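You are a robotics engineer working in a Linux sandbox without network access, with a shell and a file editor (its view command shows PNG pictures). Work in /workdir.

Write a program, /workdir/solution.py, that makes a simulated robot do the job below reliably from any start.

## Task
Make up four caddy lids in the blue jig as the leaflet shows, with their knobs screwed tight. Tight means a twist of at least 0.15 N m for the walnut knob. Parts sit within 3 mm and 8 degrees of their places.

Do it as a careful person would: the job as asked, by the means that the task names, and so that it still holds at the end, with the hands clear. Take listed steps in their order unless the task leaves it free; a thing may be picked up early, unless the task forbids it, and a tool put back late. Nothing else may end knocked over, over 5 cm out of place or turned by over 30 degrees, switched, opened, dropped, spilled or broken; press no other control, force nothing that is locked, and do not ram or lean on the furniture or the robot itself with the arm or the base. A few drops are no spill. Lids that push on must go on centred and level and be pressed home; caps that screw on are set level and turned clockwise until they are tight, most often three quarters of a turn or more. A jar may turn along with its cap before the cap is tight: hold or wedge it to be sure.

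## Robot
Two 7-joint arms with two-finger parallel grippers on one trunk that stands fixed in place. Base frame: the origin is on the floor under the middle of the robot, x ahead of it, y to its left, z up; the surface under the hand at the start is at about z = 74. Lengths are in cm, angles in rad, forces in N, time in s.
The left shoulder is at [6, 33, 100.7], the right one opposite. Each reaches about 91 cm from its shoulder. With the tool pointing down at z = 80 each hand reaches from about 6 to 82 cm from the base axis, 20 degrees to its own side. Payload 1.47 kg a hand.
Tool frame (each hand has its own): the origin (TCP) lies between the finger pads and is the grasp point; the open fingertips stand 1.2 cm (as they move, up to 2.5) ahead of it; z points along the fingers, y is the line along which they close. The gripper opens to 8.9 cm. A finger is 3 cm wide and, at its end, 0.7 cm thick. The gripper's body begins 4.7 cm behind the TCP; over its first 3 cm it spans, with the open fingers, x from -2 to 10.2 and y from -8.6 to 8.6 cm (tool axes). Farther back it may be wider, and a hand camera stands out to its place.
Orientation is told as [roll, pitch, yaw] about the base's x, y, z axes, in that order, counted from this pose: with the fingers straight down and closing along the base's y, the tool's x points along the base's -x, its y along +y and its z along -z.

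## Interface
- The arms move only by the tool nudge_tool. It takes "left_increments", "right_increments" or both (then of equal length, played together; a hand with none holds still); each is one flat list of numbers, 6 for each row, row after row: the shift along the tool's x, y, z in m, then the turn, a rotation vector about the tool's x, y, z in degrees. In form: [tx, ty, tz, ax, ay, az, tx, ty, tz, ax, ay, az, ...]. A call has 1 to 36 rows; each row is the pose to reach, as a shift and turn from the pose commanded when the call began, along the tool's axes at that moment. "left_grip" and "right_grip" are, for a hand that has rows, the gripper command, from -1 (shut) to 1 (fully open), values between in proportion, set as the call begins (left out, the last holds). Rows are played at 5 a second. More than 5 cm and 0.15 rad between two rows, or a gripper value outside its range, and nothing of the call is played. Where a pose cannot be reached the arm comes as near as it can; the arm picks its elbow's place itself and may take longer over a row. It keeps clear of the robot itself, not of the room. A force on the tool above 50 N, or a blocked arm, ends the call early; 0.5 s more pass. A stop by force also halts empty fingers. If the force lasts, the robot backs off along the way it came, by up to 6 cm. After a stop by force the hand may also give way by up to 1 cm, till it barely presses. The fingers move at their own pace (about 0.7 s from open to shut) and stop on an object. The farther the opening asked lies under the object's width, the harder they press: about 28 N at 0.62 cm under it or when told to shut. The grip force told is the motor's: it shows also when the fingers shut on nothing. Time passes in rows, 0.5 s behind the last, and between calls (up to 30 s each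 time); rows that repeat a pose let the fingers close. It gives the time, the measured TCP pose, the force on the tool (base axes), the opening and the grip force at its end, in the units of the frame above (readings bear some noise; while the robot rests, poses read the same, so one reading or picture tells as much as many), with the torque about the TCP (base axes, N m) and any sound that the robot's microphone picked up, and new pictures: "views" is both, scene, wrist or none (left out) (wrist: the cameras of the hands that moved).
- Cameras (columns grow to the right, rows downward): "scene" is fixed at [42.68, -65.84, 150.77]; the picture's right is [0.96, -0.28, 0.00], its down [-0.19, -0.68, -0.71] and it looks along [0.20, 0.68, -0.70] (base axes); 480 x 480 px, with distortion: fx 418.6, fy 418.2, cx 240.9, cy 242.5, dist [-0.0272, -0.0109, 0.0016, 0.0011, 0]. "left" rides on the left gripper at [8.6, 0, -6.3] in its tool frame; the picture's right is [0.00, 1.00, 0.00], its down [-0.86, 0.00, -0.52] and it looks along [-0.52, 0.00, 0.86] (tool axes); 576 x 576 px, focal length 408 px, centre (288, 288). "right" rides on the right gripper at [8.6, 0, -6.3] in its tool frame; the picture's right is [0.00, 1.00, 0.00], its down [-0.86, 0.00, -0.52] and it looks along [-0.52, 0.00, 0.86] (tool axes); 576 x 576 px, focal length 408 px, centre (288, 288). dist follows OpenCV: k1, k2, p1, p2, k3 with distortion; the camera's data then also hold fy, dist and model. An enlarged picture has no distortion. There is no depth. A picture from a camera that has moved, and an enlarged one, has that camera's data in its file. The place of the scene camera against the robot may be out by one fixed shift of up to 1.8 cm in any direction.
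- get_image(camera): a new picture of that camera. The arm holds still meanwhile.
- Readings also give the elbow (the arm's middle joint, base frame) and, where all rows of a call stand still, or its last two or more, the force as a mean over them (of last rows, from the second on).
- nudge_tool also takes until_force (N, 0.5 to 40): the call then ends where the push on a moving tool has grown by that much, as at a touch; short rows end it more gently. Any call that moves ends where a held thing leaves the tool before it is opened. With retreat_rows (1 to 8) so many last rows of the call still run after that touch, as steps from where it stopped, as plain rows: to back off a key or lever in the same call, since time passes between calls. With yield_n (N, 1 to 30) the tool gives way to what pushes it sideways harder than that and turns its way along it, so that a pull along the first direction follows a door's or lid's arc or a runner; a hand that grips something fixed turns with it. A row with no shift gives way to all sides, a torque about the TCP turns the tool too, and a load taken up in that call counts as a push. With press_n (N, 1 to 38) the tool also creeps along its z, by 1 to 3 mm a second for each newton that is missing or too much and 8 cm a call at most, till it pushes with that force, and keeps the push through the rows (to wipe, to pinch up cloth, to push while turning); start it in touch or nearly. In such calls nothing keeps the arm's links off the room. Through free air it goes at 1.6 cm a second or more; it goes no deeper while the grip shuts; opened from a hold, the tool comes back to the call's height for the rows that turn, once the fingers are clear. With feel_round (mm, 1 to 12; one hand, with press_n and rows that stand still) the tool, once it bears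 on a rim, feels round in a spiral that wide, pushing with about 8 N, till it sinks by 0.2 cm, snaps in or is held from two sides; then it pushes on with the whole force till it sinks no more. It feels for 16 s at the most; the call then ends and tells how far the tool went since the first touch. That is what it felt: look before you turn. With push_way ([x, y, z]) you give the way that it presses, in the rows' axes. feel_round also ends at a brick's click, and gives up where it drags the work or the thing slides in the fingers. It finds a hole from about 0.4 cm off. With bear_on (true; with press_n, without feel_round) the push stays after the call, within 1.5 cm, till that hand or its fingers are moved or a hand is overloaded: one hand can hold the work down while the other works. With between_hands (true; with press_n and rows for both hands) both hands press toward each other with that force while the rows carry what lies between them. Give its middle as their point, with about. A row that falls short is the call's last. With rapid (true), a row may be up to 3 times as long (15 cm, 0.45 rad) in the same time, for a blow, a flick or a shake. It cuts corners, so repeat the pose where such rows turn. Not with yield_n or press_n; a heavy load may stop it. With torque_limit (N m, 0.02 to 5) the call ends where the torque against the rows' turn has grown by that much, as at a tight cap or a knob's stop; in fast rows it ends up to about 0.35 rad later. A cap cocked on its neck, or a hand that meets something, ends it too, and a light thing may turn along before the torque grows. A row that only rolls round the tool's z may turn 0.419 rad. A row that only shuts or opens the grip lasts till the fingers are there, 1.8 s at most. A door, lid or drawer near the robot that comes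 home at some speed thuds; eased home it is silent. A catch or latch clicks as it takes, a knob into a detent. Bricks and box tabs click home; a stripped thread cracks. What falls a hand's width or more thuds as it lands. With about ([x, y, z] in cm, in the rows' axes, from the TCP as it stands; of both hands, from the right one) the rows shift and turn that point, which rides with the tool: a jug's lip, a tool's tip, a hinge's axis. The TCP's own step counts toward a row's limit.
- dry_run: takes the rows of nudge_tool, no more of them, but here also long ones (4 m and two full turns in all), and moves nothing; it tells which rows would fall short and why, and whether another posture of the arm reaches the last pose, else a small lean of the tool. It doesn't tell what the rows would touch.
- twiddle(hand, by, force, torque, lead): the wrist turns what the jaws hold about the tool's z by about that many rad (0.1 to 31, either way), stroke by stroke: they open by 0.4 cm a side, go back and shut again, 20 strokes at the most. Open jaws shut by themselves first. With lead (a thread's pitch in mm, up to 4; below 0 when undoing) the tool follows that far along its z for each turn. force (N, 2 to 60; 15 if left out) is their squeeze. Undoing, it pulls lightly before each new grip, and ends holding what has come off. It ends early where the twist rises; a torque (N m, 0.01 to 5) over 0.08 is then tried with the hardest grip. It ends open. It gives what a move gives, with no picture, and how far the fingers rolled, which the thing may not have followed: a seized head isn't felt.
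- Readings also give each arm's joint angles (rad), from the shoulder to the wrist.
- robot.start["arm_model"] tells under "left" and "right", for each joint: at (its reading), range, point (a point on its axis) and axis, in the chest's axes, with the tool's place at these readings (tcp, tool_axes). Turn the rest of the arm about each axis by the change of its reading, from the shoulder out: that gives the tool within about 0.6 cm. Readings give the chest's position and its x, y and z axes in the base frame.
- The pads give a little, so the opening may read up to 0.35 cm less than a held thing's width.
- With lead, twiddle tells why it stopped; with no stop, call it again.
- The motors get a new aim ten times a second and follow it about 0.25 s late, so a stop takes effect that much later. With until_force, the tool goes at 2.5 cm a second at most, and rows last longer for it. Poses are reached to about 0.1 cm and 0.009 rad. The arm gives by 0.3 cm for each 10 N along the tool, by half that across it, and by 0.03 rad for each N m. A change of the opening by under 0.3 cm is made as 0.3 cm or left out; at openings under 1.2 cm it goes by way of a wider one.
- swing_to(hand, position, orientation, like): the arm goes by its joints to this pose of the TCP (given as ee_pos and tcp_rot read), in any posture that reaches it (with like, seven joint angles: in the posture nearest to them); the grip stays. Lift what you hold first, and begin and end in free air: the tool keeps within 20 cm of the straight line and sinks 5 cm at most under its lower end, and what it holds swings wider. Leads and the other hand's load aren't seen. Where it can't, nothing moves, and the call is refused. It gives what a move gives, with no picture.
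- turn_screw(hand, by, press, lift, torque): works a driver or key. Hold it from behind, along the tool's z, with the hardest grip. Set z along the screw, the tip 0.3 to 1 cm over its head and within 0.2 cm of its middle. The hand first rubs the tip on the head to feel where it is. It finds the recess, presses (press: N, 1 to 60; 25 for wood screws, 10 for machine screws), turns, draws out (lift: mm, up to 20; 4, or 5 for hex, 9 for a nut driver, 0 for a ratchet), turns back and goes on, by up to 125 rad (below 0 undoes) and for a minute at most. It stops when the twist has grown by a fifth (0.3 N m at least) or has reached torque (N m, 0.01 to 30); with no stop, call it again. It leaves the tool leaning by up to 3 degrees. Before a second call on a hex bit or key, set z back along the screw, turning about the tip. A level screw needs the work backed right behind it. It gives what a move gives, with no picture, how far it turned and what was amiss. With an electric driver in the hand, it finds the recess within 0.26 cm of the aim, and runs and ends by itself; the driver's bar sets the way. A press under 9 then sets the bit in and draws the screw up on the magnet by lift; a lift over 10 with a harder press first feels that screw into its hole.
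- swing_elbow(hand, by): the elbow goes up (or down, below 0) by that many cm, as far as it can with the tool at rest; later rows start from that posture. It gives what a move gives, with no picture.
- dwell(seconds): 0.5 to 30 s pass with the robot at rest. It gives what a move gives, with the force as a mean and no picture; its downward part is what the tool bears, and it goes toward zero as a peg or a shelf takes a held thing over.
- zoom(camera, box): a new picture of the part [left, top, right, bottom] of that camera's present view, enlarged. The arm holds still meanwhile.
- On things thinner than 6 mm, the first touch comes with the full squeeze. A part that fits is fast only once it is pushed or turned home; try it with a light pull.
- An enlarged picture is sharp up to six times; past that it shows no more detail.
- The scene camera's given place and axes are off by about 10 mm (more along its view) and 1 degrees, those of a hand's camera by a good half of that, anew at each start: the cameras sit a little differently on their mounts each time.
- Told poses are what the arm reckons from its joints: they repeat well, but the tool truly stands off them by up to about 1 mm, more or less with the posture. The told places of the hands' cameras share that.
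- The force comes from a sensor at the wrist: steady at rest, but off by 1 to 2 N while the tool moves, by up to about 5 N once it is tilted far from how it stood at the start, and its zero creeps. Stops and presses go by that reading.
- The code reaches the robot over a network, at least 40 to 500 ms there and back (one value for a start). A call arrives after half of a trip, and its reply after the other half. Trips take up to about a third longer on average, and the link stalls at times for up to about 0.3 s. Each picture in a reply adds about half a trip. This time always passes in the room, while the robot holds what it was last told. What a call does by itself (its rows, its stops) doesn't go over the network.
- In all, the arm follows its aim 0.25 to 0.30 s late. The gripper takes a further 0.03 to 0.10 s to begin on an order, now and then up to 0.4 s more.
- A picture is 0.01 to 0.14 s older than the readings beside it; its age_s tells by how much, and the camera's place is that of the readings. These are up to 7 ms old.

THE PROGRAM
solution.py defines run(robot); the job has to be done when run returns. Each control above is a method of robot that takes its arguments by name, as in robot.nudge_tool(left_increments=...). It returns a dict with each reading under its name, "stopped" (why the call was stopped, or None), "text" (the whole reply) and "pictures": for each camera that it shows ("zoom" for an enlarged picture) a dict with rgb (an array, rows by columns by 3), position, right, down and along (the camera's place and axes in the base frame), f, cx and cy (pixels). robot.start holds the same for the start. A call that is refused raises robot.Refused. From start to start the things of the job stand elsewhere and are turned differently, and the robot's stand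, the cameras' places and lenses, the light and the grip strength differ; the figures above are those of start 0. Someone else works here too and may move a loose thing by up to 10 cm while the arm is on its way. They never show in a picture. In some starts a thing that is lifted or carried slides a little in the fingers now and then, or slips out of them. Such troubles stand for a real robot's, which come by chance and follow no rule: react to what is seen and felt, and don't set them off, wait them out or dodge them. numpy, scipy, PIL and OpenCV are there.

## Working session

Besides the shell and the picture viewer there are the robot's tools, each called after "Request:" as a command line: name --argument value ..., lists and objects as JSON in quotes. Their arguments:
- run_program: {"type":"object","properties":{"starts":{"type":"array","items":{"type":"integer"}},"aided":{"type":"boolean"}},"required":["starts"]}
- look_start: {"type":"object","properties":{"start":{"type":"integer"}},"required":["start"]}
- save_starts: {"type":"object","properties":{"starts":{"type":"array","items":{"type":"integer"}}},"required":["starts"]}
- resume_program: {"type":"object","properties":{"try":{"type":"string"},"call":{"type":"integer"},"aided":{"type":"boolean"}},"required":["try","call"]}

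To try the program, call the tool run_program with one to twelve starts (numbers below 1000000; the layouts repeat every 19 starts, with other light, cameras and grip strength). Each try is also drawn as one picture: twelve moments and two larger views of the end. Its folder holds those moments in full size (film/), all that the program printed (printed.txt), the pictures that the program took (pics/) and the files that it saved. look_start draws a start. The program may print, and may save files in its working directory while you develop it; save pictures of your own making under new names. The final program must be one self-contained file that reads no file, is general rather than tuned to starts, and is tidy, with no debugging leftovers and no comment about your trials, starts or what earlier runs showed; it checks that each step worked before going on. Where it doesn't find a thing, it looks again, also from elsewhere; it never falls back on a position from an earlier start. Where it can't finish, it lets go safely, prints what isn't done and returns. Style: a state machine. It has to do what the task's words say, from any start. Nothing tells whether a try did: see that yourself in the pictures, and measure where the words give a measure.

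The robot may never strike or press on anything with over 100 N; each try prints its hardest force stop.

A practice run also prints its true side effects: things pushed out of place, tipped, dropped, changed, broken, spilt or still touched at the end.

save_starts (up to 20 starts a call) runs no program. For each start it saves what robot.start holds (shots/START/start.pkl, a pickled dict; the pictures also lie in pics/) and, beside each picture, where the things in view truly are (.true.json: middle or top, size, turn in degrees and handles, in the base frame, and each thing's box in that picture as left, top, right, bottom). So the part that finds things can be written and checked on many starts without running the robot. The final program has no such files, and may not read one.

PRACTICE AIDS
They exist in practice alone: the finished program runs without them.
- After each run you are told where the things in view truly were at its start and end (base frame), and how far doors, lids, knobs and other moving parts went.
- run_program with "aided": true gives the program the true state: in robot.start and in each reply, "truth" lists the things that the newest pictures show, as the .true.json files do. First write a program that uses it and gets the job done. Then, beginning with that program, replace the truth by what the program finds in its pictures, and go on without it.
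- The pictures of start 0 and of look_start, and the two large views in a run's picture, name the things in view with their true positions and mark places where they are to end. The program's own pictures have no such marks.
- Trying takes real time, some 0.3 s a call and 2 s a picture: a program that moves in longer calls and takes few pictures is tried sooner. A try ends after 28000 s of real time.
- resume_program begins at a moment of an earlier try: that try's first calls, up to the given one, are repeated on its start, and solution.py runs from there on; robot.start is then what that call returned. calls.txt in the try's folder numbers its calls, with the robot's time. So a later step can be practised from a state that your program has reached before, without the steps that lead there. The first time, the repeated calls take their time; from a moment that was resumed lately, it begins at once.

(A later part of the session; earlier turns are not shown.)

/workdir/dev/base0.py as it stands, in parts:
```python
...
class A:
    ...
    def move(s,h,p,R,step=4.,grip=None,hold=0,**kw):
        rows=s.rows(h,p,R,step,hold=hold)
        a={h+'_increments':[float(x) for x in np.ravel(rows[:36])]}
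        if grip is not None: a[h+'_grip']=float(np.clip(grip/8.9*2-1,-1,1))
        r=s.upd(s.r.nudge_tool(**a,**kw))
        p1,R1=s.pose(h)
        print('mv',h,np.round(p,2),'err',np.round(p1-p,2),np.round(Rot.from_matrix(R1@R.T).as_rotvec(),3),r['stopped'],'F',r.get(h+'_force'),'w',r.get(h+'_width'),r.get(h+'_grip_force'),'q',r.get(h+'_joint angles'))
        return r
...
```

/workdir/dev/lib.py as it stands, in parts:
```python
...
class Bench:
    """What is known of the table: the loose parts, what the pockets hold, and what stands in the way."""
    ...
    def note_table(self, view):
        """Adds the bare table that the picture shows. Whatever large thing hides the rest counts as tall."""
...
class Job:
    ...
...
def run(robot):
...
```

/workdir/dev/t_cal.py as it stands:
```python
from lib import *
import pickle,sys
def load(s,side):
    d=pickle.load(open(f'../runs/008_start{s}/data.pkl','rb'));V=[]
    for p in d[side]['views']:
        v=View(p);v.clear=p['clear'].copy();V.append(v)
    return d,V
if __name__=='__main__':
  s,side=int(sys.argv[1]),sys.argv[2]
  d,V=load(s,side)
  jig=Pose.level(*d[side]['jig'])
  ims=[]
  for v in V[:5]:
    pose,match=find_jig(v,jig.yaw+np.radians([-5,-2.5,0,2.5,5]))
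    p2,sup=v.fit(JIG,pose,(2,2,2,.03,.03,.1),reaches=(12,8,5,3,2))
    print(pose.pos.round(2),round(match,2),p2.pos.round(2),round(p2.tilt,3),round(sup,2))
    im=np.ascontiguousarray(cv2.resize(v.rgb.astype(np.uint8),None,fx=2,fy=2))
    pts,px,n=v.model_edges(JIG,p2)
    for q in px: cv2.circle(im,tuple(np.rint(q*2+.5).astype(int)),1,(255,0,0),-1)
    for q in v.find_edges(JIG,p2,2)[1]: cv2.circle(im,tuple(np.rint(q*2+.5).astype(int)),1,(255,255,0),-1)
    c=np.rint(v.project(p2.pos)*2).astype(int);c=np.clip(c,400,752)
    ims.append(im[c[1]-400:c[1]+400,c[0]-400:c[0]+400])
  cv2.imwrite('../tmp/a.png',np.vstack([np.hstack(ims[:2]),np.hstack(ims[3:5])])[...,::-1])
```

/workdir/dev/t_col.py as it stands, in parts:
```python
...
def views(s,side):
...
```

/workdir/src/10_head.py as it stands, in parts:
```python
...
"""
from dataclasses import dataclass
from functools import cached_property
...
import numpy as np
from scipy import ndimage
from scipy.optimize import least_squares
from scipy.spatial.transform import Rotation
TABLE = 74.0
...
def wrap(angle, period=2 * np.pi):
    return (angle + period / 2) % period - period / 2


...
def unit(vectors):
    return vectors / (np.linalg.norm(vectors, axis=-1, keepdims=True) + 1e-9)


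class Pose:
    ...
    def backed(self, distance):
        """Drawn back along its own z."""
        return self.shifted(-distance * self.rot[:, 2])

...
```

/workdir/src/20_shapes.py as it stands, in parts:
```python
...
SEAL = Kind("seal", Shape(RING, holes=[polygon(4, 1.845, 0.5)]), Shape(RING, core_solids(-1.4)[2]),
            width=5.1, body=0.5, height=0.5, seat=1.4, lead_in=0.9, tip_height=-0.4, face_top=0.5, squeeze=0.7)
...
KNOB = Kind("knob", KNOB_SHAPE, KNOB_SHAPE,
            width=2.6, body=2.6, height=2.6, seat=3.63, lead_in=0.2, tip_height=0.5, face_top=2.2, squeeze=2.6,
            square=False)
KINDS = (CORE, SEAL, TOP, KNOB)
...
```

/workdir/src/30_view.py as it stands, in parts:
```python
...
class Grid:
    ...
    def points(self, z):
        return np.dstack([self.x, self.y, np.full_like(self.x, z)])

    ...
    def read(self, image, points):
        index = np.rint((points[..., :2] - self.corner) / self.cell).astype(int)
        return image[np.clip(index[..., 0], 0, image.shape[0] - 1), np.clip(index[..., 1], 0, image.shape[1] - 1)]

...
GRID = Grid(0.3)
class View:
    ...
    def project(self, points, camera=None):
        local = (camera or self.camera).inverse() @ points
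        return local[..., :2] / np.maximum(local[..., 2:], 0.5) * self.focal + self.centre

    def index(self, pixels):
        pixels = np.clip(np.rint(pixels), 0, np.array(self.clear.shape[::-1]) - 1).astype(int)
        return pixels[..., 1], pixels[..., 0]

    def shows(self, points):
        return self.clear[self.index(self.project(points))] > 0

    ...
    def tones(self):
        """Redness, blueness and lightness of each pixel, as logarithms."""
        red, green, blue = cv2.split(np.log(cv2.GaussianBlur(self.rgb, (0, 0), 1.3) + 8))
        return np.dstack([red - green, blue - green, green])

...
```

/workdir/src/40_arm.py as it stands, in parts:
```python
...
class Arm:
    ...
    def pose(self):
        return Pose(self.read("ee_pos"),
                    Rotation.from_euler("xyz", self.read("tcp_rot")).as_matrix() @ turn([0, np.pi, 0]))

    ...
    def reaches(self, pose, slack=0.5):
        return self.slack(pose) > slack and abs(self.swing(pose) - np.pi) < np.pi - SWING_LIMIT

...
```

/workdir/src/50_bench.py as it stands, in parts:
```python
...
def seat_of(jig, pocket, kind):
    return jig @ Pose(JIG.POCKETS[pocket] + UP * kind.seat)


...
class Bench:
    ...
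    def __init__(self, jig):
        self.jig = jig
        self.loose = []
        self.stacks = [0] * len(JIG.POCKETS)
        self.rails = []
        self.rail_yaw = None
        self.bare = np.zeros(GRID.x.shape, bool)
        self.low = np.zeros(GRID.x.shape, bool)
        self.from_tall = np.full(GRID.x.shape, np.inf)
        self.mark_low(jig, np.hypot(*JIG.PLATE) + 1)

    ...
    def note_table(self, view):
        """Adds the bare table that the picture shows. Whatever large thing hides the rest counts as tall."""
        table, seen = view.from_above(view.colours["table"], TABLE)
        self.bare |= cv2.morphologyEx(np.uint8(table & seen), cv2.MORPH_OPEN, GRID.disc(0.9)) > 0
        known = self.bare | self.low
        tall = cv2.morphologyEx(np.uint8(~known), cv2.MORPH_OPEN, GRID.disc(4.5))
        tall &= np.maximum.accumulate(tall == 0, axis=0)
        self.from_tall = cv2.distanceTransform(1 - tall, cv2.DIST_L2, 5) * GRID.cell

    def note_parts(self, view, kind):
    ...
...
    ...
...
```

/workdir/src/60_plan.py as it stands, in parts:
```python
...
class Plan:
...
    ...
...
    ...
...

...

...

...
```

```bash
                part = next((part for part in self.parts(kind) if apart(pose, part.pose) < 0.8 * kind.width), seen)
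                if part is seen:
                    self.loose.append(part)
                elif seen.detail > 0.8 * part.detail or apart(pose, part.pose) > 0.8:
                    part.pose, part.detail = pose, seen.detail
                shown.append(part)
        for part in self.parts(kind):
            corners = part.pose @ kind.shape.corners
            if part not in shown and view.shows(corners).all() and view.commands(part.pose.pos):
                if view.colours[kind.name][view.outline(corners) > 0].mean() < 0.1:
                    self.loose.remove(part)
        if kind is SEAL:
            self.note_rails()
        return shown

    def note_rails(self):
        """The seals lie in pairs on two rails, and closer together along a rail than across."""
        poses = [part.pose for part in self.parts(SEAL) if part.pose.pos[2] > TABLE + RAILS / 2]
        if len(poses) >= 3 and self.rail_yaw is None:
            first, second = min(combinations(poses, 2), key=lambda pair: apart(*pair))
            self.rail_yaw = np.arctan2(*(second.pos - first.pos)[1::-1])
        for pose in poses:
            self.mark_low(pose, 6)
        if self.rail_yaw is not None:
            self.rails = [rail for rail in self.rails if all(apart(rail, pose) > 3 for pose in poses)]
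            self.rails += [Pose.level(pose.pos, self.rail_yaw) for pose in poses]

    def boxes(self, without=None):
        """Everything low that stands on the table, save one part."""
        floor = TABLE + JIG.FLOOR - self.GRAZE
        rows = [box(self.jig, *JIG.PLATE, floor + 0.2), box(self.jig, *JIG.BODY, floor + JIG.DEPTH)]
        for rail in self.rails:
            rows += [box(rail, 4.2, 1.6, TABLE + RAILS), box(rail, 4.2, 4.6, TABLE + 0.4)]
        standing = [(part.kind, part.pose) for part in self.loose if part is not without]
        for pocket, count in enumerate(self.stacks):
            for kind in KINDS[:count]:
                standing.append((kind, seat_of(self.jig, pocket, kind).shifted(-UP * self.GRAZE)))
        for kind, pose in standing:
            rows.append(box(pose, kind.width / 2, kind.width / 2, pose.pos[2] + kind.body))
            rows.append(box(pose, 0.3, 0.3, pose.pos[2] + kind.height))
        return np.array(rows)

    def clearance(self, points, boxes):
        return min(box_gaps(points, boxes).min(), GRID.read(self.from_tall, points).min(),
                   points[:, 2].min() - TABLE + self.GRAZE)

    def clear_height(self):
        """A height at which a part may be carried over everything low."""
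        return max(self.boxes()[:, 5].max() + self.GRAZE, TABLE + CORE.height) + 1.1

    def free_spots(self, near, without):
        """Places on the bare table with room for a part and the fingers, the nearest to a point first."""
        solid = cv2.morphologyEx(np.uint8(self.bare), cv2.MORPH_CLOSE, GRID.disc(1.5))
        points = GRID.points(TABLE)[::6, ::6][cv2.erode(solid, GRID.disc(6))[::6, ::6] > 0]
        points = points[box_gaps(points, self.boxes(without)).min(1) > 6.5]
        return [Pose(point) for point in points[np.argsort(np.linalg.norm(points - near, axis=1))]]
EOF
sed -i 's/from itertools import product/from itertools import combinations, product/' src/10_head.py
cat > src/60_plan.py <<'EOF'


# ---------------------------------------------------------------- planning

PITCHES = np.radians([0, 6, -6, 10, -10, 15, -15, 22, -22, 30, 38, 46, 52])
FINGER_ROOM = 1.6       # how much wider than a part the fingers open to take it
LOOK_BACK = 8.0         # how far back along the fingers a part is looked at before it is taken
FIRST_TURN = 1.6        # the least turn that a knob is given before the fingers first let go


@dataclass
class Plan:
    """Which arm takes which part, the tool's poses to take it and to put it down, and the place it goes to."""
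    arm: Arm
    part: Part
    pitch: float
    take: Pose
    put: Pose
    place: Pose
    pocket: int = None      # None where the part is only brought nearer on the table


class Planner:
    """Weighs the ways of taking a part and putting it down by reach, room and lean."""

    def __init__(self, bench, arms):
        self.bench, self.arms = bench, arms
        self.failed = []

    def strain(self, arm, pose, hand, boxes):
        """How awkward a pose is for the arm; infinite if it cannot be taken."""
        if not (arm.reaches(pose, 0.6) and arm.reaches(pose.backed(LOOK_BACK), 0.3)):
            return np.inf
        room = self.bench.clearance(pose @ hand, boxes)
        if room < 0.3:
            return np.inf
        out = np.linalg.norm((pose.pos - arm.shoulder)[:2])
        misgivings = sum(other is arm and apart(tried, pose) < 2 and abs(wrap(tried.yaw - pose.yaw)) < 0.6
                         for other, tried in self.failed)
        return (3 * max(0, 1.2 - room) + 0.6 * max(0, 3 - arm.slack(pose)) + 0.1 * max(0, 35 - out)
                + 3 * max(0, abs(arm.swing(pose) - np.pi) - 2.5) + 2 * max(0, -arm.sign * arm.bearing(pose.pos) - 0.7)
                + 3 * misgivings)

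    def grasps(self, arm, kind, place, pitch, without=None, turning=False):
        """Tool poses for a part at this place, each with its strain. With turning there is room to start a thread."""
        hand, boxes = hand_points(kind.width + FINGER_ROOM), self.bench.boxes(without)
        options = []
        for yaw in place.yaw + np.arange(0, 2 * np.pi - 0.01, QUARTER if kind.square else np.pi / 12):
            pose = grasp(kind, place, yaw, pitch)
            strain = self.strain(arm, pose, hand, boxes)
            if turning and strain < np.inf:
                scope = self.scope(arm, pose, place.pos, -1)
                strain += 0.3 * max(0, 4 - scope) if scope >= FIRST_TURN else np.inf
            if strain < np.inf:
                options.append((strain, pose))
        return options

    def scope(self, arm, pose, axis, way):
        """How far the hand can turn about the plumb line through axis: anticlockwise for way 1."""
        hand, angle = hand_points(KNOB.width + FINGER_ROOM), 0.0
        while angle < 6:
            turned = pose.spun(way * (angle + 0.1), axis)
            if (arm.slack(turned) < 0.5 or abs(arm.swing(turned) - np.pi) > np.pi - SWING_LIMIT - 0.15
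                    or GRID.read(self.bench.from_tall, turned @ hand).min() < 1):
                break
            angle += 0.1
        return angle

    def best(self, kind, places_for, pitches, busy):
        """The cheapest plan that takes a part of this kind to one of an arm's (pocket, place) pairs, or None."""
        best, least = None, np.inf
        for pitch, arm in product(pitches, self.arms):
            base = 7 * abs(pitch) + (arm is not busy)
            if base > least:
                continue
            takes = [(strain, pose, part) for part in self.bench.parts(kind)
                     for strain, pose in self.grasps(arm, kind, part.pose, pitch, part)]
            puts = [(strain, pose, pocket, place) for pocket, place in (places_for(arm) if takes else [])
                    for strain, pose in self.grasps(arm, kind, place, pitch,
                                                    turning=kind is KNOB and pocket is not None)]
            for (first, take, part), (second, put, pocket, place) in product(takes, puts):
                cost = base + first + second + 0.15 * abs(arm.swing(take) - arm.swing(put))
                if cost < least:
                    best, least = Plan(arm, part, pitch, take, put, place, pocket), cost
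        return best

    def into_jig(self, kind, busy):
        pockets = [pocket for pocket, count in enumerate(self.bench.stacks) if count == KINDS.index(kind)]
        return self.best(kind, lambda arm: [(pocket, seat_of(arm.jig, pocket, kind)) for pocket in pockets],
                         PITCHES[np.abs(PITCHES) < np.radians(16 if kind is KNOB else 31)], busy)

    def nearer(self, kind, busy):
        """A plan that sets a part down where the hands can take it upright."""
        def spots(arm):
            handy = arm.shoulder + 52 * unit((self.bench.jig.pos - arm.shoulder) * (1, 0.5, 0))
            return [(None, spot) for spot in self.bench.free_spots(handy, None)[:3]]

        return self.best(kind, spots, PITCHES, busy)

    def route(self, arm, goal, height, step):
        """Poses up to a height, across and down to the goal, drawn in as far as tall things and the reach ask."""
        hand, start = hand_points(OPEN), arm.aim
        over = [pose.at_height(max(pose.pos[2], height)) for pose in (start, goal)]
        routes = []
        for inward in (0, 5, 10, 16):
            drawn = [pose.shifted(inward * unit((arm.shoulder - pose.pos) * (1, 1, 0))) for pose in over]
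            stops = [start]
            for stop in (over[0], *drawn, over[1]):
                if np.linalg.norm(stop.pos - stops[-1].pos) > 0.5 and np.linalg.norm(stop.pos - goal.pos) > 0.5:
                    stops.append(stop)
            poses = [pose for a, b in zip(stops, stops[1:] + [goal]) for pose in arm.path(a, b, step)]
            margins = np.array([(GRID.read(self.bench.from_tall, pose @ hand).min(), 5 * arm.slack(pose))
                                for pose in poses]).min(1)
            routes.append((np.maximum(1.5 - margins, 0).sum() + 0.1 * inward, poses))
        return min(routes, key=lambda route: route[0])[1]
EOF
cat > src/70_job.py <<'EOF'


# ---------------------------------------------------------------- the job

TIGHT = 0.15            # N m
AIMED_TWIST = 0.18      # N m
MOST_SETBACKS = 30
HOVER = {CORE: 7.0, SEAL: 6.0, TOP: 6.0, KNOB: 3.5}
CALIBRATION_VIEWS = ((35, -0.3, 28), (35, 0, 22), (110, 0, 25), (180, 0.35, 26), (250, 0, 25),
                     (145, 0.15, 28), (70, -0.15, 26), (215, 0.2, 24))


class Job:
    """The state machine. Each state is a method that returns the next state, or None at the end."""

    def __init__(self, robot):
        self.robot = robot
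        self.arms = [Arm(robot, side) for side in ("right", "left")]
        self.bench = self.planner = self.plan = None
        self.busy = None            # the arm that is over the table
        self.held = None            # the held part's pose in the tool's frame
        self.seat = None            # where the held part is to come to rest
        self.lost_at = None
        self.twists = {}            # by pocket, the twist that its knob was seen to bear
        self.setbacks = self.searches = self.attempts = 0

    def run(self):
        state = self.locate_jig
        while state is not None:
            try:
                state = state()
            except (Setback, self.robot.Refused) as setback:
                print(f"{state.__name__}: {setback}")
                self.setbacks += 1
                if state == self.finish:
                    break
                state = self.recover if self.planner and self.setbacks < MOST_SETBACKS else self.finish
        self.report()

    # -------- moves

    def travel(self, arm, goal, height=84.0, opening=None, step=4.0):
        """Takes the hand to the goal, by way of an easier posture if the arm cannot follow from its present one."""
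        def route():
            return self.planner.route(arm, goal, height, step) if self.planner else arm.path(arm.aim, goal, step)

        poses = route()
        if not arm.can_play(poses):
            arm.go(arm.drawn_in(arm.aim.at_height(max(arm.aim.pos[2], 97)), 8))
            arm.swing_to(arm.drawn_in(goal.at_height(max(goal.pos[2], 97)), 8))
            poses = route()
        stopped = arm.play(poses, opening)
        if stopped:
            raise Setback(f"the {arm.side} hand did not arrive: {stopped}")

    def park(self, arm):
        place = np.array([36, arm.sign * 50, 100.0])
        self.travel(arm, Pose.tool(place, arm.bearing(place) + arm.sign * 0.7), height=92.0)

    def call_in(self, arm):
        """Gives the room over the table to this arm."""
        if self.busy is not arm:
            for other in self.arms:
                if other is not arm and self.busy in (other, None):
                    self.park(other)
            self.busy = arm

    def view_of(self, arm, point, swing, pitch, distance):
        """A picture of a point from that distance, with the wrist wound by swing degrees."""
        hand = Pose.tool((0, 0, 0), arm.bearing(point) + arm.sign * np.radians(swing), pitch)
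        camera = hand @ LOOK
        self.call_in(arm)
        self.travel(arm, arm.drawn_in(hand.shifted(point - distance * camera.rot[:, 2] - camera.pos)), opening=OPEN)
        return arm.look()

    def note(self, arm, view, kinds=KINDS):
        """Takes in what a picture shows of the table. Returns the loose parts in it."""
        self.bench.hide_stacks(view, arm.jig)
        shown = [part for kind in kinds if min(self.bench.stacks) <= KINDS.index(kind)
                 for part in self.bench.note_parts(view, kind)]
        self.bench.note_table(view)
        self.bench.loose = [part for part in self.bench.loose if GRID.read(self.bench.from_tall, part.pose.pos) > 0
                            or part.kind is SEAL]
        return [part for part in shown if part in self.bench.loose]

    def lower(self, arm, goal, force, step):
        """Goes straight to the goal until a touch. Returns how far short of it the hand stopped."""
        arm.go(goal, step, until_force=force)
        return np.linalg.norm(arm.pose.pos - goal.pos)

    def height_over_seat(self):
        return (self.plan.arm.pose @ self.held).pos[2] - self.seat.pos[2]

    def confirm_hold(self):
        arm, kind = self.plan.arm, self.plan.part.kind
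        if not arm.holds(kind):
            raise Setback(f"the {kind.name} is not in the {arm.side} hand")

    # -------- states: finding things

    def locate_jig(self):
        yaws = np.radians(np.arange(-90, 90, 6))
        jig, match = max((find_jig(View(picture), yaws) for picture in self.robot.start["pictures"].values()),
                         key=lambda found: found[1])
        for arm, ahead, aside in product(self.arms, (55, 70), (0, 25)):
            if match < 0.6:
                view = self.view_of(arm, np.array([ahead, arm.sign * aside, TABLE]), 35, 0.15, 45)
                jig, match = find_jig(view, yaws)
        if match < 0.6:
            raise Setback("the jig is nowhere to be seen")
        self.bench = Bench(jig)
        return self.calibrate

    def calibrate(self):
        """Finds how one hand's camera sits from views of the jig, then surveys that hand's side of the table."""
        arm = next(arm for arm in self.arms if arm.jig is None)
        views, sightings = [], []
        for viewpoint in CALIBRATION_VIEWS:
            if len(sightings) < 5:
                views.append(self.view_of(arm, self.bench.jig.pos, *viewpoint))
                sighted = sight_jig(views[-1], self.bench.jig)
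                if sighted:
                    sightings.append((views[-1].told, sighted))
        if len(sightings) < 4:
            raise Setback(f"the {arm.side} camera does not make out the jig")
        arm.mount, arm.jig = calibrate(sightings, self.bench.jig)
        self.bench.jig = arm.jig
        for view in views:
            view.camera = view.told.nudged(arm.mount)
        arm.bench = table_colour(views, arm.jig)
        for view in views:
            view.bench = arm.bench
            self.bench.note_table(view)
        for aside in (10, 34):
            self.note(arm, self.view_of(arm, arm.jig.pos + (0, arm.sign * aside, 0), 30, 0.15, 44))
        if any(arm.jig is None for arm in self.arms):
            return self.calibrate
        self.planner = Planner(self.bench, self.arms)
        return self.choose

    def choose(self):
        if min(self.bench.stacks) == len(KINDS):
            return self.finish
        kind = KINDS[min(self.bench.stacks)]
        self.plan = self.planner.into_jig(kind, self.busy) or self.planner.nearer(kind, self.busy)
        return self.approach if self.plan else self.search

    def search(self):
        """Looks again, from a new place each time: where a part was lost or is hemmed in, then all over the table."""
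        kind = KINDS[min(self.bench.stacks)]
        points = [part.pose.pos for part in self.bench.parts(kind)] + ([self.lost_at.pos] if self.lost_at else [])
        points += [self.bench.jig.pos + (ahead, aside, 0) for ahead in (-6, 10) for aside in (-42, -20, 0, 20, 42)]
        if self.searches >= 2 * len(points):
            print(f"no {kind.name} can be found within reach")
            return self.finish
        round_number, index = divmod(self.searches, len(points))
        self.searches += 1
        arm = min(self.arms, key=lambda arm: np.linalg.norm(points[index] - arm.shoulder))
        self.note(arm, self.view_of(arm, points[index], (30, 75)[round_number], 0.15, (34, 28)[round_number]))
        return self.choose

    # -------- states: taking a part

    def approach(self):
        """Looks at the part from close by, and goes on only if it lies as planned."""
        plan = self.plan
        arm, part, kind = plan.arm, plan.part, plan.part.kind
        self.call_in(arm)
        self.travel(arm, plan.take.backed(LOOK_BACK), opening=OPEN)
        if part not in self.note(arm, arm.look()):
            if part in self.bench.loose:
                self.bench.loose.remove(part)
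            self.lost_at = part.pose
            return self.choose
        options = [pose for _, pose in self.planner.grasps(arm, kind, part.pose, plan.pitch, part)
                   if abs(wrap(pose.yaw - plan.take.yaw)) < 0.15 and apart(pose, plan.take) < 2]
        if not options:
            return self.choose
        plan.take = options[0]
        return self.take

    def take(self):
        plan = self.plan
        arm, part, kind = plan.arm, plan.part, plan.part.kind
        arm.go(plan.take.backed(3.5), 1.5, opening=kind.width + FINGER_ROOM)
        if self.lower(arm, plan.take, 7, 0.45) > 0.4:
            raise Setback(f"the fingers met something on their way down to the {kind.name}")
        arm.grip(kind.width - kind.squeeze)
        self.bench.loose.remove(part)
        self.lost_at = part.pose
        self.held = plan.take.inverse() @ Pose.level(part.pose.pos, plan.take.yaw)
        self.confirm_hold()
        self.attempts = 0
        return self.carry

    def carry(self):
        plan = self.plan
        arm, kind = plan.arm, plan.part.kind
        height = self.bench.clear_height() + plan.put.pos[2] - plan.place.pos[2] + max(0, -kind.tip_height)
        try:
            if arm.aim.pos[2] < height:
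                arm.go(arm.aim.at_height(height), 1.2)
            self.confirm_hold()
            self.travel(arm, plan.put.backed(HOVER[kind]), height, step=3.0)
        finally:
            self.lost_at = arm.pose.at_height(TABLE)
        return self.align

    # -------- states: putting it in

    def align(self):
        """Finds the held part and its seat in one picture, so that the camera's errors cancel."""
        plan = self.plan
        arm, kind = plan.arm, plan.part.kind
        self.confirm_hold()
        view = arm.look()
        pose, support = find_held(view, kind, arm.pose @ self.held)
        if support < 0.4:
            raise Setback(f"the {kind.name} does not lie properly in the fingers")
        self.held = arm.pose.inverse() @ pose
        view.blank(pose.nudged([0, 0, -0.1, 0, 0, 0]) @ (kind.shape.corners * 1.06))
        seat = plan.place if plan.pocket is None else self.see_seat(view)
        self.seat = Pose.level(seat.pos, pose.yaw + (wrap(seat.yaw - pose.yaw, QUARTER) if kind.square else 0))
        return self.insert

    def see_seat(self, view):
        plan = self.plan
        arm, kind = plan.arm, plan.part.kind
        self.bench.hide_stacks(view, arm.jig, but=plan.pocket)
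        if kind is CORE:
            jig, support = view.fit(JIG, arm.jig, (0.2, 0.2, 0.04, 0.001, 0.001, 0.005))
            seat = seat_of(jig, plan.pocket, kind)
        else:
            under = KINDS[KINDS.index(kind) - 1]
            pose, support = find_seated(view, under, seat_of(arm.jig, plan.pocket, under), 0.2)
            seat = pose.shifted(UP * (kind.seat - under.seat))
        return seat if support > 0.4 and apart(seat, plan.place) < 0.35 else plan.place

    def insert(self):
        """Lowers the part until it bears, and feels for the way in if it stands too high."""
        plan = self.plan
        arm, kind = plan.arm, plan.part.kind
        goal = self.seat @ self.held.inverse()
        arm.go(goal.shifted(UP * (kind.lead_in + 0.6)), 1.2)
        self.confirm_hold()
        self.lower(arm, goal.shifted(-UP * 0.4), 3 if kind is KNOB else 6, 0.15)
        for _ in range(2):
            if self.height_over_seat() > 0.25 and plan.pocket is not None and kind is not KNOB:
                arm.feel_round(8)
        self.confirm_hold()
        if self.height_over_seat() > 0.3:
            return self.retry
        return self.start_thread if kind is KNOB and plan.pocket is not None else self.release

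    def retry(self):
        self.attempts += 1
        if self.attempts > 3:
            raise Setback(f"the {self.plan.part.kind.name} does not go in")
        return self.carry

    def start_thread(self):
        """Turns the knob on, then lifts a little: if the thread has caught, the lid comes along."""
        arm = self.plan.arm
        arm.go(arm.aim.shifted(-UP * 0.07))
        self.stroke(-self.planner.scope(arm, arm.aim, self.seat.pos, -1), torque_limit=0.1)
        bearing = arm.aim
        arm.go(bearing.shifted(UP * 0.45), 0.15)
        self.confirm_hold()
        view = arm.look()
        view.blank(arm.pose @ self.held @ (KNOB.shape.corners * 1.1))
        resting = self.seat.shifted(UP * (TOP.seat - KNOB.seat))
        resting = Pose.level(resting.pos, arm.jig.yaw)
        lid = view.search(TOP.shape, [resting], lattice(0.7, 0.03, UP[None]), 0.05)
        if lid.pos[2] - resting.pos[2] < 0.17:
            return self.retry
        arm.go(bearing, 0.15)
        return self.screw

    def stroke(self, angle, **options):
        """Turns the hand about the knob's axis; a negative angle screws on, and then the hand sinks with the knob."""
        arm = self.plan.arm
        count = int(np.ceil(abs(angle) / (0.4 if self.plan.pitch == 0 else 0.14)))
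        return arm.play([arm.aim.spun(part, self.seat.pos).shifted(UP * PITCH * min(part, 0) / (2 * np.pi))
                         for part in np.linspace(0, angle, count + 1)[1:]], **options)

    def new_grip(self):
        """Lets go of the knob, winds the wrist back and takes the knob again."""
        arm = self.plan.arm
        arm.grip(KNOB.width + 1.2)
        self.stroke(self.planner.scope(arm, arm.aim, self.seat.pos, 1))
        self.zero = self.twist()
        arm.grip(0)
        self.confirm_hold()

    def twist(self):
        """The wrist's torque about the knob's axis, in N m."""
        arm = self.plan.arm
        return arm.read("moment")[2] + np.cross((arm.pose.pos - self.seat.pos) / 100, arm.read("force"))[2]

    def screw(self):
        """Strokes until the twist rises."""
        arm, turned = self.plan.arm, 0.0
        while turned < 2 * np.pi * (THREAD / PITCH + 3):
            self.new_grip()
            scope = self.planner.scope(arm, arm.aim, self.seat.pos, -1)
            if scope < 0.3:
                break
            self.stroke(-scope, torque_limit=0.1)
            turned += scope
            if self.twist() - self.zero > 0.075:
                return self.tighten
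        raise Setback("the knob does not come tight")

    def tighten(self):
        """Turns on in small steps until the knob bears the aimed twist, or the fingers can give no more."""
        arm, twists = self.plan.arm, [self.twist() - self.zero]
        while max(twists) < AIMED_TWIST and len(twists) - np.argmax(twists) < 12:
            if self.planner.scope(arm, arm.aim, self.seat.pos, -1) < 0.2:
                self.new_grip()
            self.stroke(-0.12)
            twists.append(self.twist() - self.zero)
        self.twists[self.plan.pocket] = max(twists)
        self.seat = self.seat.shifted(-UP * THREAD)
        return self.release

    def release(self):
        plan = self.plan
        arm, kind = plan.arm, plan.part.kind
        arm.grip(kind.width + 1.2)
        self.held = None
        clear = arm.aim.shifted(UP * 2.5)
        arm.play(arm.path(arm.aim, clear, 1.0) + arm.path(clear, clear.backed(LOOK_BACK - 2.5), 2.5))
        return self.check

    def check(self):
        """Confirms in a picture that the part lies where it belongs."""
        plan = self.plan
        arm, kind = plan.arm, plan.part.kind
        view = arm.look()
        self.lost_at = self.seat
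        if plan.pocket is None:
            self.note(arm, view)
            return self.choose
        pose, support = find_seated(view, kind, self.seat, 0.6)
        off = self.seat.inverse() @ pose
        if support > 0.45 and np.linalg.norm(off.pos) < 0.3 and off.tilt < 0.07 and abs(off.yaw) < 0.1:
            self.bench.stacks[plan.pocket] += 1
            self.searches = 0
            return self.choose
        raise Setback(f"the {kind.name} does not sit in its place")

    # -------- states: setbacks and the end

    def recover(self):
        if self.plan:
            self.planner.failed.append((self.plan.arm, self.plan.take))
        return self.finish

    def finish(self):
        for arm in self.arms:
            if self.busy in (arm, None):
                self.park(arm)

    def report(self):
        stacks = self.bench.stacks if self.bench else [0] * len(JIG.POCKETS)
        undone = [f"{kind.name} of lid {pocket + 1}" for pocket, count in enumerate(stacks) for kind in KINDS[count:]]
        undone += [f"tightening of lid {pocket + 1}" for pocket, twist in self.twists.items() if twist < TIGHT]
        print("Not done: " + ", ".join(undone) if undone else "All four lids are made up and tight.")
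        for pocket, twist in sorted(self.twists.items()):
            print(f"The knob of lid {pocket + 1} bore {twist:.3f} N m.")


def run(robot):
    Job(robot).run()
EOF
python - <<'EOF'
p='/workdir/src/40_arm.py';s=open(p).read()
s=s.replace('''    def holds(self, kind):''','''    def feel_round(self, force):
        """Presses the held part down and feels in a small spiral for its way in."""
        down = self.aim.rot.T @ -UP
        self.reply = self.robot.nudge_tool(**self.rows([self.aim] * 3), press_n=force, feel_round=4,
                                           push_way=down.tolist())
        self.aim = self.pose

    def holds(self, kind):''')
open(p,'w').write(s)
EOF
cat > dev/wrap.py <<'EOF'


# ---- development wrapper
import pickle as _pickle, time as _time, traceback as _tb


class _Log:
    def __init__(self, robot):
        self._r, self.start, self.Refused, self.log = robot, robot.start, robot.Refused, []
        self.t = 0

    def __getattr__(self, name):
        def call(**k):
            try:
                r = getattr(self._r, name)(**k)
            except self.Refused as e:
                self.log.append((name, k, str(e))); raise
            self.t = r.get("time_s", self.t)
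            q = dict(r)
            if r.get("pictures"):
                q["pictures"] = {c: dict(p, rgb=cv2.imencode(".png", p["rgb"])[1]) for c, p in r["pictures"].items()}
            self.log.append((name, k, q))
            return r
        return call


def _trace(job, robot, out):
    np.set_printoptions(suppress=True, linewidth=200, precision=2)
    def say(*a):
        out(" ".join(str(x) for x in a))
    def hook(name):
        f = getattr(Job, name)
        def g():
            n0 = len(robot.log)
            try:
                return f(job)
            except Setback as e:
                say("   !!", name, e); raise
            finally:
                p = job.plan
                a = p.arm if p else job.busy
                x = ""
                if name == "calibrate": x = f"{job.busy.mount[:3]} {np.degrees(job.busy.mount[3:])} {job.bench.jig.pos} {[len(job.bench.parts(k)) for k in KINDS]}"
                if name == "choose" and p: x = f"{p.part.kind.name} {p.part.pose.pos} {a.side} pitch {np.degrees(p.pitch):.0f} swing {np.degrees(a.swing(p.take)):.0f}>{np.degrees(a.swing(p.put)):.0f} pocket {p.pocket}"
                if name == "approach": x = f"{p.part.pose.pos} q {a.read('joint angles')}"
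                if name == "take": x = f"w {a.opening} f {a.read('grip_force')} held {job.held.pos if job.held else None}"
                if name == "align" and job.held and job.seat: x = f"held {job.held.pos} {np.degrees(turn_vector((Pose.tool((0,0,0),0,p.pitch)@job.held).rot))} seat {job.seat.pos-p.place.pos}"
                if name == "insert" and job.held:
                    x = f"h {job.height_over_seat():.2f} off {((a.pose@job.held).pos-job.seat.pos)[:2]} F {a.read('force')} q {a.read('joint angles')}"
                if name == "tighten": x = f"{job.twists}"
                say(f"{robot.t:6.0f} #{n0}-{len(robot.log)} {name}", x)
        g.__name__ = name
        setattr(job, name, g)
    for name in dir(Job):
        f = getattr(Job, name)
        if callable(f) and not name.startswith("_") and f.__code__.co_argcount == 1 and name not in ("run", "report", "twist", "height_over_seat", "confirm_hold", "new_grip"):
            hook(name)
    G = globals()
    for name in ("find_held", "find_seated"):
        def w(view, kind, e, *a, _f=G.setdefault("_o" + name, G[name]), _n=name):
            p, s = _f(view, kind, e, *a)
            o = e.inverse() @ p
            say("          ", _n, kind.name, o.pos, np.degrees(turn_vector(o.rot)), f"{s:.2f}")
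            return p, s
        G[name] = w


def run(robot):
    robot = _Log(robot)
    job = Job(robot)
    f = open("trace.txt", "w")
    _trace(job, robot, lambda s: (f.write(s + "\n"), f.flush()))
    t = _time.time()
    try:
        job.run()
    except Exception:
        print(_tb.format_exc()[-900:])
    finally:
        _pickle.dump((robot.start, robot.log), open("log.pkl", "wb"))
        print(f"sim {robot.t:.0f} s, real {_time.time() - t:.0f} s, {len(robot.log)} calls")
EOF
cat > dev/mk.sh <<'EOF'
#!/bin/bash
# usage: mk.sh [extra.py]   -> solution.py = program + extra
cd /workdir; cat src/*.py > dev/lib.py; cat src/*.py "$@" > solution.py
EOF
dev/mk.sh dev/wrap.py; python -c "import solution"; cd dev; cat > t_plan.py <<'EOF'
from t_col import *
import time
np.set_printoptions(suppress=True,linewidth=200,precision=1)
class R: pass
ims=[]
for s in (0,16,7):
    r=R();r.start=pickle.load(open(f'../shots/{s}/start.pkl','rb'));r.Refused=KeyError
    job=Job(r)
    for arm in job.arms:
        d,V,jig=views(s,arm.side);arm.jig=jig
        job.bench=job.bench or Bench(jig)
        for v in V[:5]: job.bench.note_table(v)
        for v in V[5:]: job.note(arm,v)
    b=job.bench;job.planner=Planner(b,job.arms);print(s,[len(b.parts(k)) for k in KINDS],np.degrees(b.rail_yaw))
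    im=np.dstack([b.bare*120,b.low*120,(b.from_tall==0)*255]).astype(np.uint8)
    for p in b.loose: cv2.circle(im,tuple(np.rint((p.pose.pos[:2]-GRID.corner)/.3).astype(int)[::-1]),7,(255,255,255),1)
    ims.append(im[::-1,::-1])
    while min(b.stacks)<4:
        t=time.time();st=job.choose();p=job.plan
        if not p: print('NO PLAN',[q.pose.pos for q in b.parts(KINDS[min(b.stacks)])]);break
        a=p.arm;job.busy=a
        if s==0 or p.pitch: print(f"{p.part.kind.name} {p.part.pose.pos} {a.side} pitch {np.degrees(p.pitch):.0f} swing {np.degrees(a.swing(p.take)):.0f}>{np.degrees(a.swing(p.put)):.0f} slack {a.slack(p.take):.1f} {a.slack(p.put):.1f} pocket {p.pocket} {time.time()-t:.1f}s")
        if p.pocket is None: p.part.pose=p.place
        else: b.loose.remove(p.part);b.stacks[p.pocket]+=1
cv2.imwrite('../tmp/a.png',np.hstack(ims)[...,::-1])
EOF
OMP_NUM_THREADS=1 python t_plan.py 2>&1 | tail -50
```

```text
0 [4, 4, 4, 4] -0.22986792569804448
core [52.7 22.3 74. ] left pitch 0 swing 107>111 slack 24.5 11.3 pocket 2 0.4s
core [60.  30.1 74. ] left pitch 0 swing 124>119 slack 18.4 7.2 pocket 3 0.2s
core [61.4 51.8 74. ] left pitch 0 swing 175>198 slack 13.9 2.3 pocket 0 0.1s
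core [54.4 44.2 74. ] left pitch 10 swing 168>206 slack 27.1 2.6 pocket 1 0.1s
seal [74.9 24.9 75.5] left pitch 0 swing 186>201 slack 3.2 11.3 pocket 2 0.1s
seal [74.9 33.9 75.5] left pitch 0 swing 179>209 slack 3.6 7.2 pocket 3 0.1s
seal [82.8 33.9 75.5] left pitch 30 swing 179>199 slack 7.2 13.3 pocket 0 0.2s
NO PLAN [array([82.8, 24.9, 75.5])]
16 [4, 4, 4, 4] 166.16293887109148
core [54.3 24.  74. ] left pitch 10 swing 182>206 slack 27.7 2.4 pocket 1 0.1s
seal [78.  33.9 75.5] left pitch 6 swing 166>199 slack 3.1 4.7 pocket 0 0.1s
seal [75.9 25.2 75.5] left pitch 10 swing 173>206 slack 6.6 2.5 pocket 1 0.1s
top [ 69.5 -27.7  74. ] right pitch 15 swing 250>207 slack 10.6 3.1 pocket 1 0.2s
top [ 84.7 -32.8  74. ] right pitch 30 swing 199>214 slack 4.5 2.3 pocket 0 0.1s
knob [ 46.6 -27.9  74. ] left pitch 10 swing 206>244 slack 3.3 3.8 pocket 0 1.6s
knob [ 75.5 -11.5  74. ] right pitch 15 swing 137>147 slack 4.4 2.8 pocket 1 0.6s
7 [4, 4, 4, 4] -171.73425337733508
core [83.  17.1 74. ] left pitch 22 swing 172>211 slack 2.5 7.8 pocket 0 0.1s
seal [63.8 11.8 75.5] left pitch 6 swing 208>211 slack 13.3 2.7 pocket 0 0.2s
seal [71.7 13.  75.5] left pitch 22 swing 205>217 slack 12.0 2.1 pocket 1 0.1s
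top [ 78.9 -38.9  74. ] right pitch 10 swing 162>200 slack 3.5 21.0 pocket 3 0.2s
top [77.8  2.2 74. ] left pitch -22 swing 30>36 slack 2.0 15.6 pocket 2 0.2s
top [77.6 -6.6 74. ] left pitch 46 swing 216>203 slack 3.0 35.8 pocket None 0.3s
top [51.6 14.  74. ] left pitch 6 swing 203>211 slack 25.5 2.6 pocket 0 0.1s
```

View /workdir/tmp/a.png

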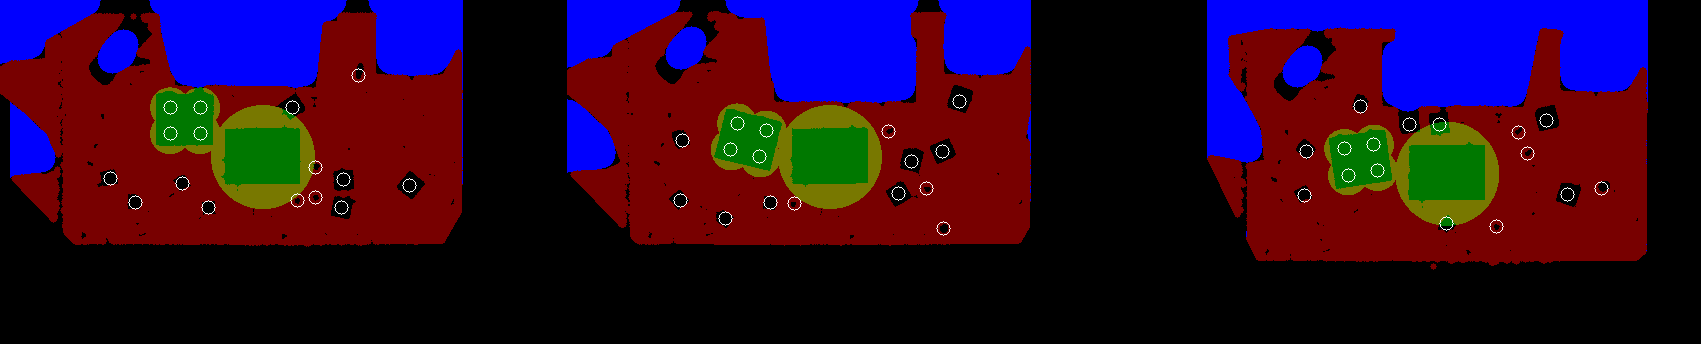

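```bash
cd /workdir/dev; cat > t_lean.py <<'EOF'
from t_col import *
for s in (0,5,12,7,16,9):
    VV=[];
    for side in('left','right'):
        d,V,jig=views(s,side);VV+=V
    b=Bench(jig)
    for v in VV: b.note_table(v)
    tall=b.from_tall==0;front=GRID.x[tall.argmax(0),0];ys=GRID.y[0]
    m=abs(ys-jig.pos[1]-3)<12;f=np.median(front[m]);run=ys[(abs(front-f)<2)&(abs(ys-jig.pos[1])<30)]
    sl=np.polyfit(ys[m],front[m],1)[0]
    best=[]
    for dx in np.arange(-1.5,1.6,.3):
      for lean in np.arange(10,40,1.):
        Y,H=np.meshgrid(jig.pos[1]+np.arange(-10,10,.1),np.arange(1,9,.1))
        P=np.dstack([f+dx+H*np.tan(np.radians(lean)),Y,74+H]);I=[(v.tones[...,2][v.index(v.project(P))],v.shows(P)) for v in (VV[0],VV[5],VV[7],VV[12])]
        c=[np.corrcoef(a[0][a[1]&q[1]],q[0][a[1]&q[1]])[0,1] for a,q in combinations(I,2) if (a[1]&q[1]).sum()>2000]
        best.append((np.mean(c),dx,lean))
    print(s,'front',round(f-jig.pos[0],1),'slope',round(sl,3),'y',(run[[0,-1]]-jig.pos[1]).round(1),np.round(max(best),2))
EOF
OMP_NUM_THREADS=1 python t_lean.py 2>&1 | tail
```

```text
0 front 21.5 slope -0.011 y [-15.5  14.5] [ 0.93 -0.9  33.  ]
5 front 22.8 slope 0.024 y [-18.6  15.9] [ 0.98 -1.2  29.  ]
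12 front 21.2 slope -0.009 y [-22.1  18.1] [ 0.98 -0.9  30.  ]
7 front 20.5 slope -0.067 y [-22.9  16.7] [ 0.96 -0.9  31.  ]
16 front 16.8 slope 0.014 y [-24.7  15.2] [ 0.97 -0.9  30.  ]
9 front 22.8 slope -0.147 y [-15.1  14. ] [ 0.98 -1.2  29.  ]
```

```bash
cd /workdir; python - <<'EOF'
p='/workdir/src/50_bench.py';s=open(p).read()
s=s.replace('''        self.from_tall = np.full(GRID.x.shape, np.inf)
''','''        self.from_leaflet = self.from_others = np.full(GRID.x.shape, np.inf)
''')
s=s.replace('''        self.from_tall = cv2.distanceTransform(1 - tall, cv2.DIST_L2, 5) * GRID.cell
''','''        behind_jig = np.abs(GRID.y - self.jig.pos[1]) < 30
        self.from_leaflet, self.from_others = (cv2.distanceTransform(1 - tall * part, cv2.DIST_L2, 5) * GRID.cell
                                               for part in (behind_jig, ~behind_jig))

    def tall_gap(self, points):
        """How near the points come to anything tall. The leaflet leans back; the rest counts as upright."""
        lean = 0.5 * np.maximum(points[..., 2:] - TABLE - 1.5, 0) * (1, 0, 0)
        return min(GRID.read(self.from_others, points).min(), 0.85 * GRID.read(self.from_leaflet, points - lean).min())
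''')
s=s.replace("GRID.read(self.from_tall, points).min(),\n                   points","self.tall_gap(points), points")
open(p,'w').write(s)
p='/workdir/src/60_plan.py';s=open(p).read()
s=s.replace("GRID.read(self.bench.from_tall, turned @ hand).min()","self.bench.tall_gap(turned @ hand)").replace("GRID.read(self.bench.from_tall, pose @ hand).min()","self.bench.tall_gap(pose @ hand)")
s=s.replace('''        if room < 0.3:
''','''        if room < 0.3 or self.bench.tall_gap(pose @ hand) < 1:
''')
s=s.replace('''        if not (arm.reaches(pose, 0.6) and arm.reaches(pose.backed(LOOK_BACK), 0.3)):''','''        if not (arm.reaches(pose, 0.6) and arm.reaches(pose.backed(LOOK_BACK), 0.3)):''')
open(p,'w').write(s)
p='/workdir/src/70_job.py';s=open(p).read()
s=s.replace('''if GRID.read(self.bench.from_tall, part.pose.pos) > 0
                            or part.kind is SEAL]''','''if self.bench.tall_gap(part.pose.pos) > 0]''')
open(p,'w').write(s)
EOF
dev/mk.sh dev/wrap.py; cd dev; sed -i 's/(b.from_tall==0)/((b.from_leaflet==0)|(b.from_others==0))/; s/if s==0 or p.pitch/if p.pitch/; s/for s in (0,16,7)/for s in (0,7,9,5,12)/' t_plan.py; OMP_NUM_THREADS=1 python t_plan.py 2>&1 | tail -50
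```

```text
0 [4, 4, 4, 4] -0.22986792569804448
core [54.4 44.2 74. ] left pitch 10 swing 168>206 slack 27.1 2.6 pocket 1 0.1s
seal [82.8 33.9 75.5] left pitch 15 swing 179>199 slack 2.2 8.5 pocket 0 0.2s
seal [82.8 24.9 75.5] left pitch 15 swing 186>206 slack 1.8 4.6 pocket 1 0.1s
top [ 59.3 -38.   74. ] right pitch 6 swing 215>218 slack 21.1 2.5 pocket 2 0.3s
top [ 61.1 -18.1  74. ] right pitch 15 swing 192>207 slack 21.6 3.2 pocket 1 0.2s
top [82.9 -2.9 74. ] right pitch 30 swing 167>214 slack 1.1 2.3 pocket 0 0.1s
knob [64.9 -9.8 74. ] left pitch 6 swing 186>244 slack 2.4 3.3 pocket 0 1.0s
knob [ 92.3 -22.7  74. ] right pitch 46 swing 187>187 slack 0.7 38.3 pocket None 1.1s
knob [ 53.4 -27.4  74. ] right pitch 15 swing 141>147 slack 29.7 2.8 pocket 1 0.6s
7 [4, 4, 4, 4] -171.73425337733508
core [83.  17.1 74. ] left pitch 22 swing 172>211 slack 2.5 7.8 pocket 0 0.1s
seal [63.8 11.8 75.5] left pitch 6 swing 208>211 slack 13.3 2.7 pocket 0 0.2s
seal [71.7 13.  75.5] left pitch 22 swing 205>217 slack 12.0 2.1 pocket 1 0.1s
top [ 78.9 -38.9  74. ] right pitch 10 swing 162>200 slack 3.5 21.0 pocket 3 0.2s
top [77.6 -6.6 74. ] right pitch 22 swing 194>205 slack 4.8 12.5 pocket 0 0.1s
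top [77.8  2.2 74. ] right pitch 30 swing 199>209 slack 3.2 23.0 pocket 2 0.1s
9 [4, 4, 4, 4] 170.45458597170295
core [70.4 11.4 74. ] left pitch 22 swing 193>222 slack 13.1 9.1 pocket 1 0.1s
5 [4, 4, 4, 4] 173.8910328225872
NO PLAN [array([ 77.5, -27.1,  74. ])]
12 [4, 4, 4, 4] -160.90398291676573
core [72.  -6.3 74. ] right pitch 6 swing 165>197 slack 3.9 25.7 pocket 3 0.2s
seal [65.8 20.6 75.5] left pitch 22 swing 211>223 slack 19.1 2.3 pocket 1 0.1s
```

```bash
cd /workdir; python - <<'EOF'
p='/workdir/src/60_plan.py';s=open(p).read()
a=s.index("    def best(self");b=s.index("    def route(self")
s=s[:a]+'''    def plans(self, parts, places_for, pitches):
        """The cheapest plan for each pair of a part and a pocket; places_for gives an arm's (pocket, place) pairs."""
        plans, kind = {}, parts[0].kind
        for pitch, arm in product(pitches, self.arms):
            takes = [(*option, part) for part in parts for option in self.grasps(arm, kind, part.pose, pitch, part)]
            puts = [(*option, pocket, place) for pocket, place in (places_for(arm) if takes else [])
                    for option in self.grasps(arm, kind, place, pitch, turning=kind is KNOB and pocket is not None)]
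            for (first, take, part), (second, put, pocket, place) in product(takes, puts):
                cost = 7 * abs(pitch) + first + second + 0.15 * abs(wrap(take.yaw - put.yaw))
                if (part, pocket) not in plans or cost < plans[part, pocket].cost:
                    plans[part, pocket] = Plan(cost, arm, part, pitch, take, put, place, pocket)
        return plans

    def next_plan(self, kind, busy):
        """Shares the parts out among the pockets and picks the next move. Awkward parts are first brought nearer."""
        def spots(arm):
            handy = arm.shoulder + 52 * unit((self.bench.jig.pos - arm.shoulder) * (1, 0.5, 0))
            return [(None, spot) for spot in self.bench.free_spots(handy)[:3]]

        parts = self.bench.parts(kind)
        if not parts:
            return None
        pockets = [pocket for pocket, count in enumerate(self.bench.stacks) if count == KINDS.index(kind)]
        direct = self.plans(parts, lambda arm: [(pocket, seat_of(arm.jig, pocket, kind)) for pocket in pockets],
                            [pitch for pitch in PITCHES if abs(pitch) < np.radians(16 if kind is KNOB else 31)])
        costs = [[min(direct[part, pocket].cost, AWKWARD) if (part, pocket) in direct else AWKWARD
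                  for pocket in pockets] for part in parts]
        pairs = [(parts[i], pockets[k]) for i, k in zip(*linear_sum_assignment(costs))]
        plans = [direct[pair] for pair in pairs if pair in direct]
        if all(plan.cost >= AWKWARD for plan in plans):
            relays = self.plans([part for part, _ in pairs], spots, PITCHES).values()
            plans += [replace(plan, cost=plan.cost + 2) for plan in relays]
        return min(plans, key=lambda plan: plan.cost + 2 * (plan.arm is not busy), default=None)

'''+s[b:]
s=s.replace('''    arm: Arm
    part: Part
    pitch''','''    cost: float
    arm: Arm
    part: Part
    pitch''').replace("    pocket: int = None      # None","    pocket: int     # None")
s=s.replace("FIRST_TURN = 1.6 ","AWKWARD = 7.0           # the cost from which it may pay to set a part down nearer first\nFIRST_TURN = 1.6 ")
open(p,'w').write(s)
p='/workdir/src/50_bench.py';s=open(p).read()
s=s.replace("def free_spots(self, near, without):","def free_spots(self, near):").replace("self.boxes(without)).min(1) > 6.5","self.boxes()).min(1) > 6.5")
open(p,'w').write(s)
p='/workdir/src/70_job.py';s=open(p).read()
s=s.replace("self.planner.into_jig(kind, self.busy) or self.planner.nearer(kind, self.busy)","self.planner.next_plan(kind, self.busy)")
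open(p,'w').write(s)
p='/workdir/src/10_head.py';s=open(p).read()
s=s.replace("import dataclass","import dataclass, replace").replace("import least_squares","import least_squares, linear_sum_assignment").replace("from scipy import ndimage\n","")
open(p,'w').write(s)
EOF
dev/mk.sh dev/wrap.py; cd dev; sed -i 's/for s in (0,7,9,5,12)/for s in (0,5,12)/' t_plan.py; OMP_NUM_THREADS=1 python t_plan.py 2>&1 | tail -50
```

```text
0 [4, 4, 4, 4] -0.22986792569804448
core [54.4 44.2 74. ] left pitch 10 swing 168>206 slack 27.1 2.6 pocket 1 0.1s
seal [82.8 33.9 75.5] left pitch 15 swing 179>199 slack 2.2 8.5 pocket 0 0.2s
seal [82.8 24.9 75.5] left pitch 15 swing 186>206 slack 1.8 4.6 pocket 1 0.1s
top [ 59.3 -38.   74. ] right pitch 6 swing 215>218 slack 21.1 2.5 pocket 2 0.3s
top [82.9 -2.9 74. ] right pitch 30 swing 167>207 slack 1.1 7.8 pocket 1 0.1s
knob [ 92.3 -22.7  74. ] right pitch 46 swing 187>187 slack 0.7 36.7 pocket None 1.1s
knob [ 55.2 -27.4  74. ] right pitch 15 swing 126>147 slack 26.6 2.8 pocket 1 0.6s
5 [4, 4, 4, 4] 173.8910328225872
NO PLAN [array([ 77.5, -27.1,  74. ])]
12 [4, 4, 4, 4] -160.90398291676573
core [72.  -6.3 74. ] right pitch 6 swing 165>194 slack 3.9 16.5 pocket 1 0.3s
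```

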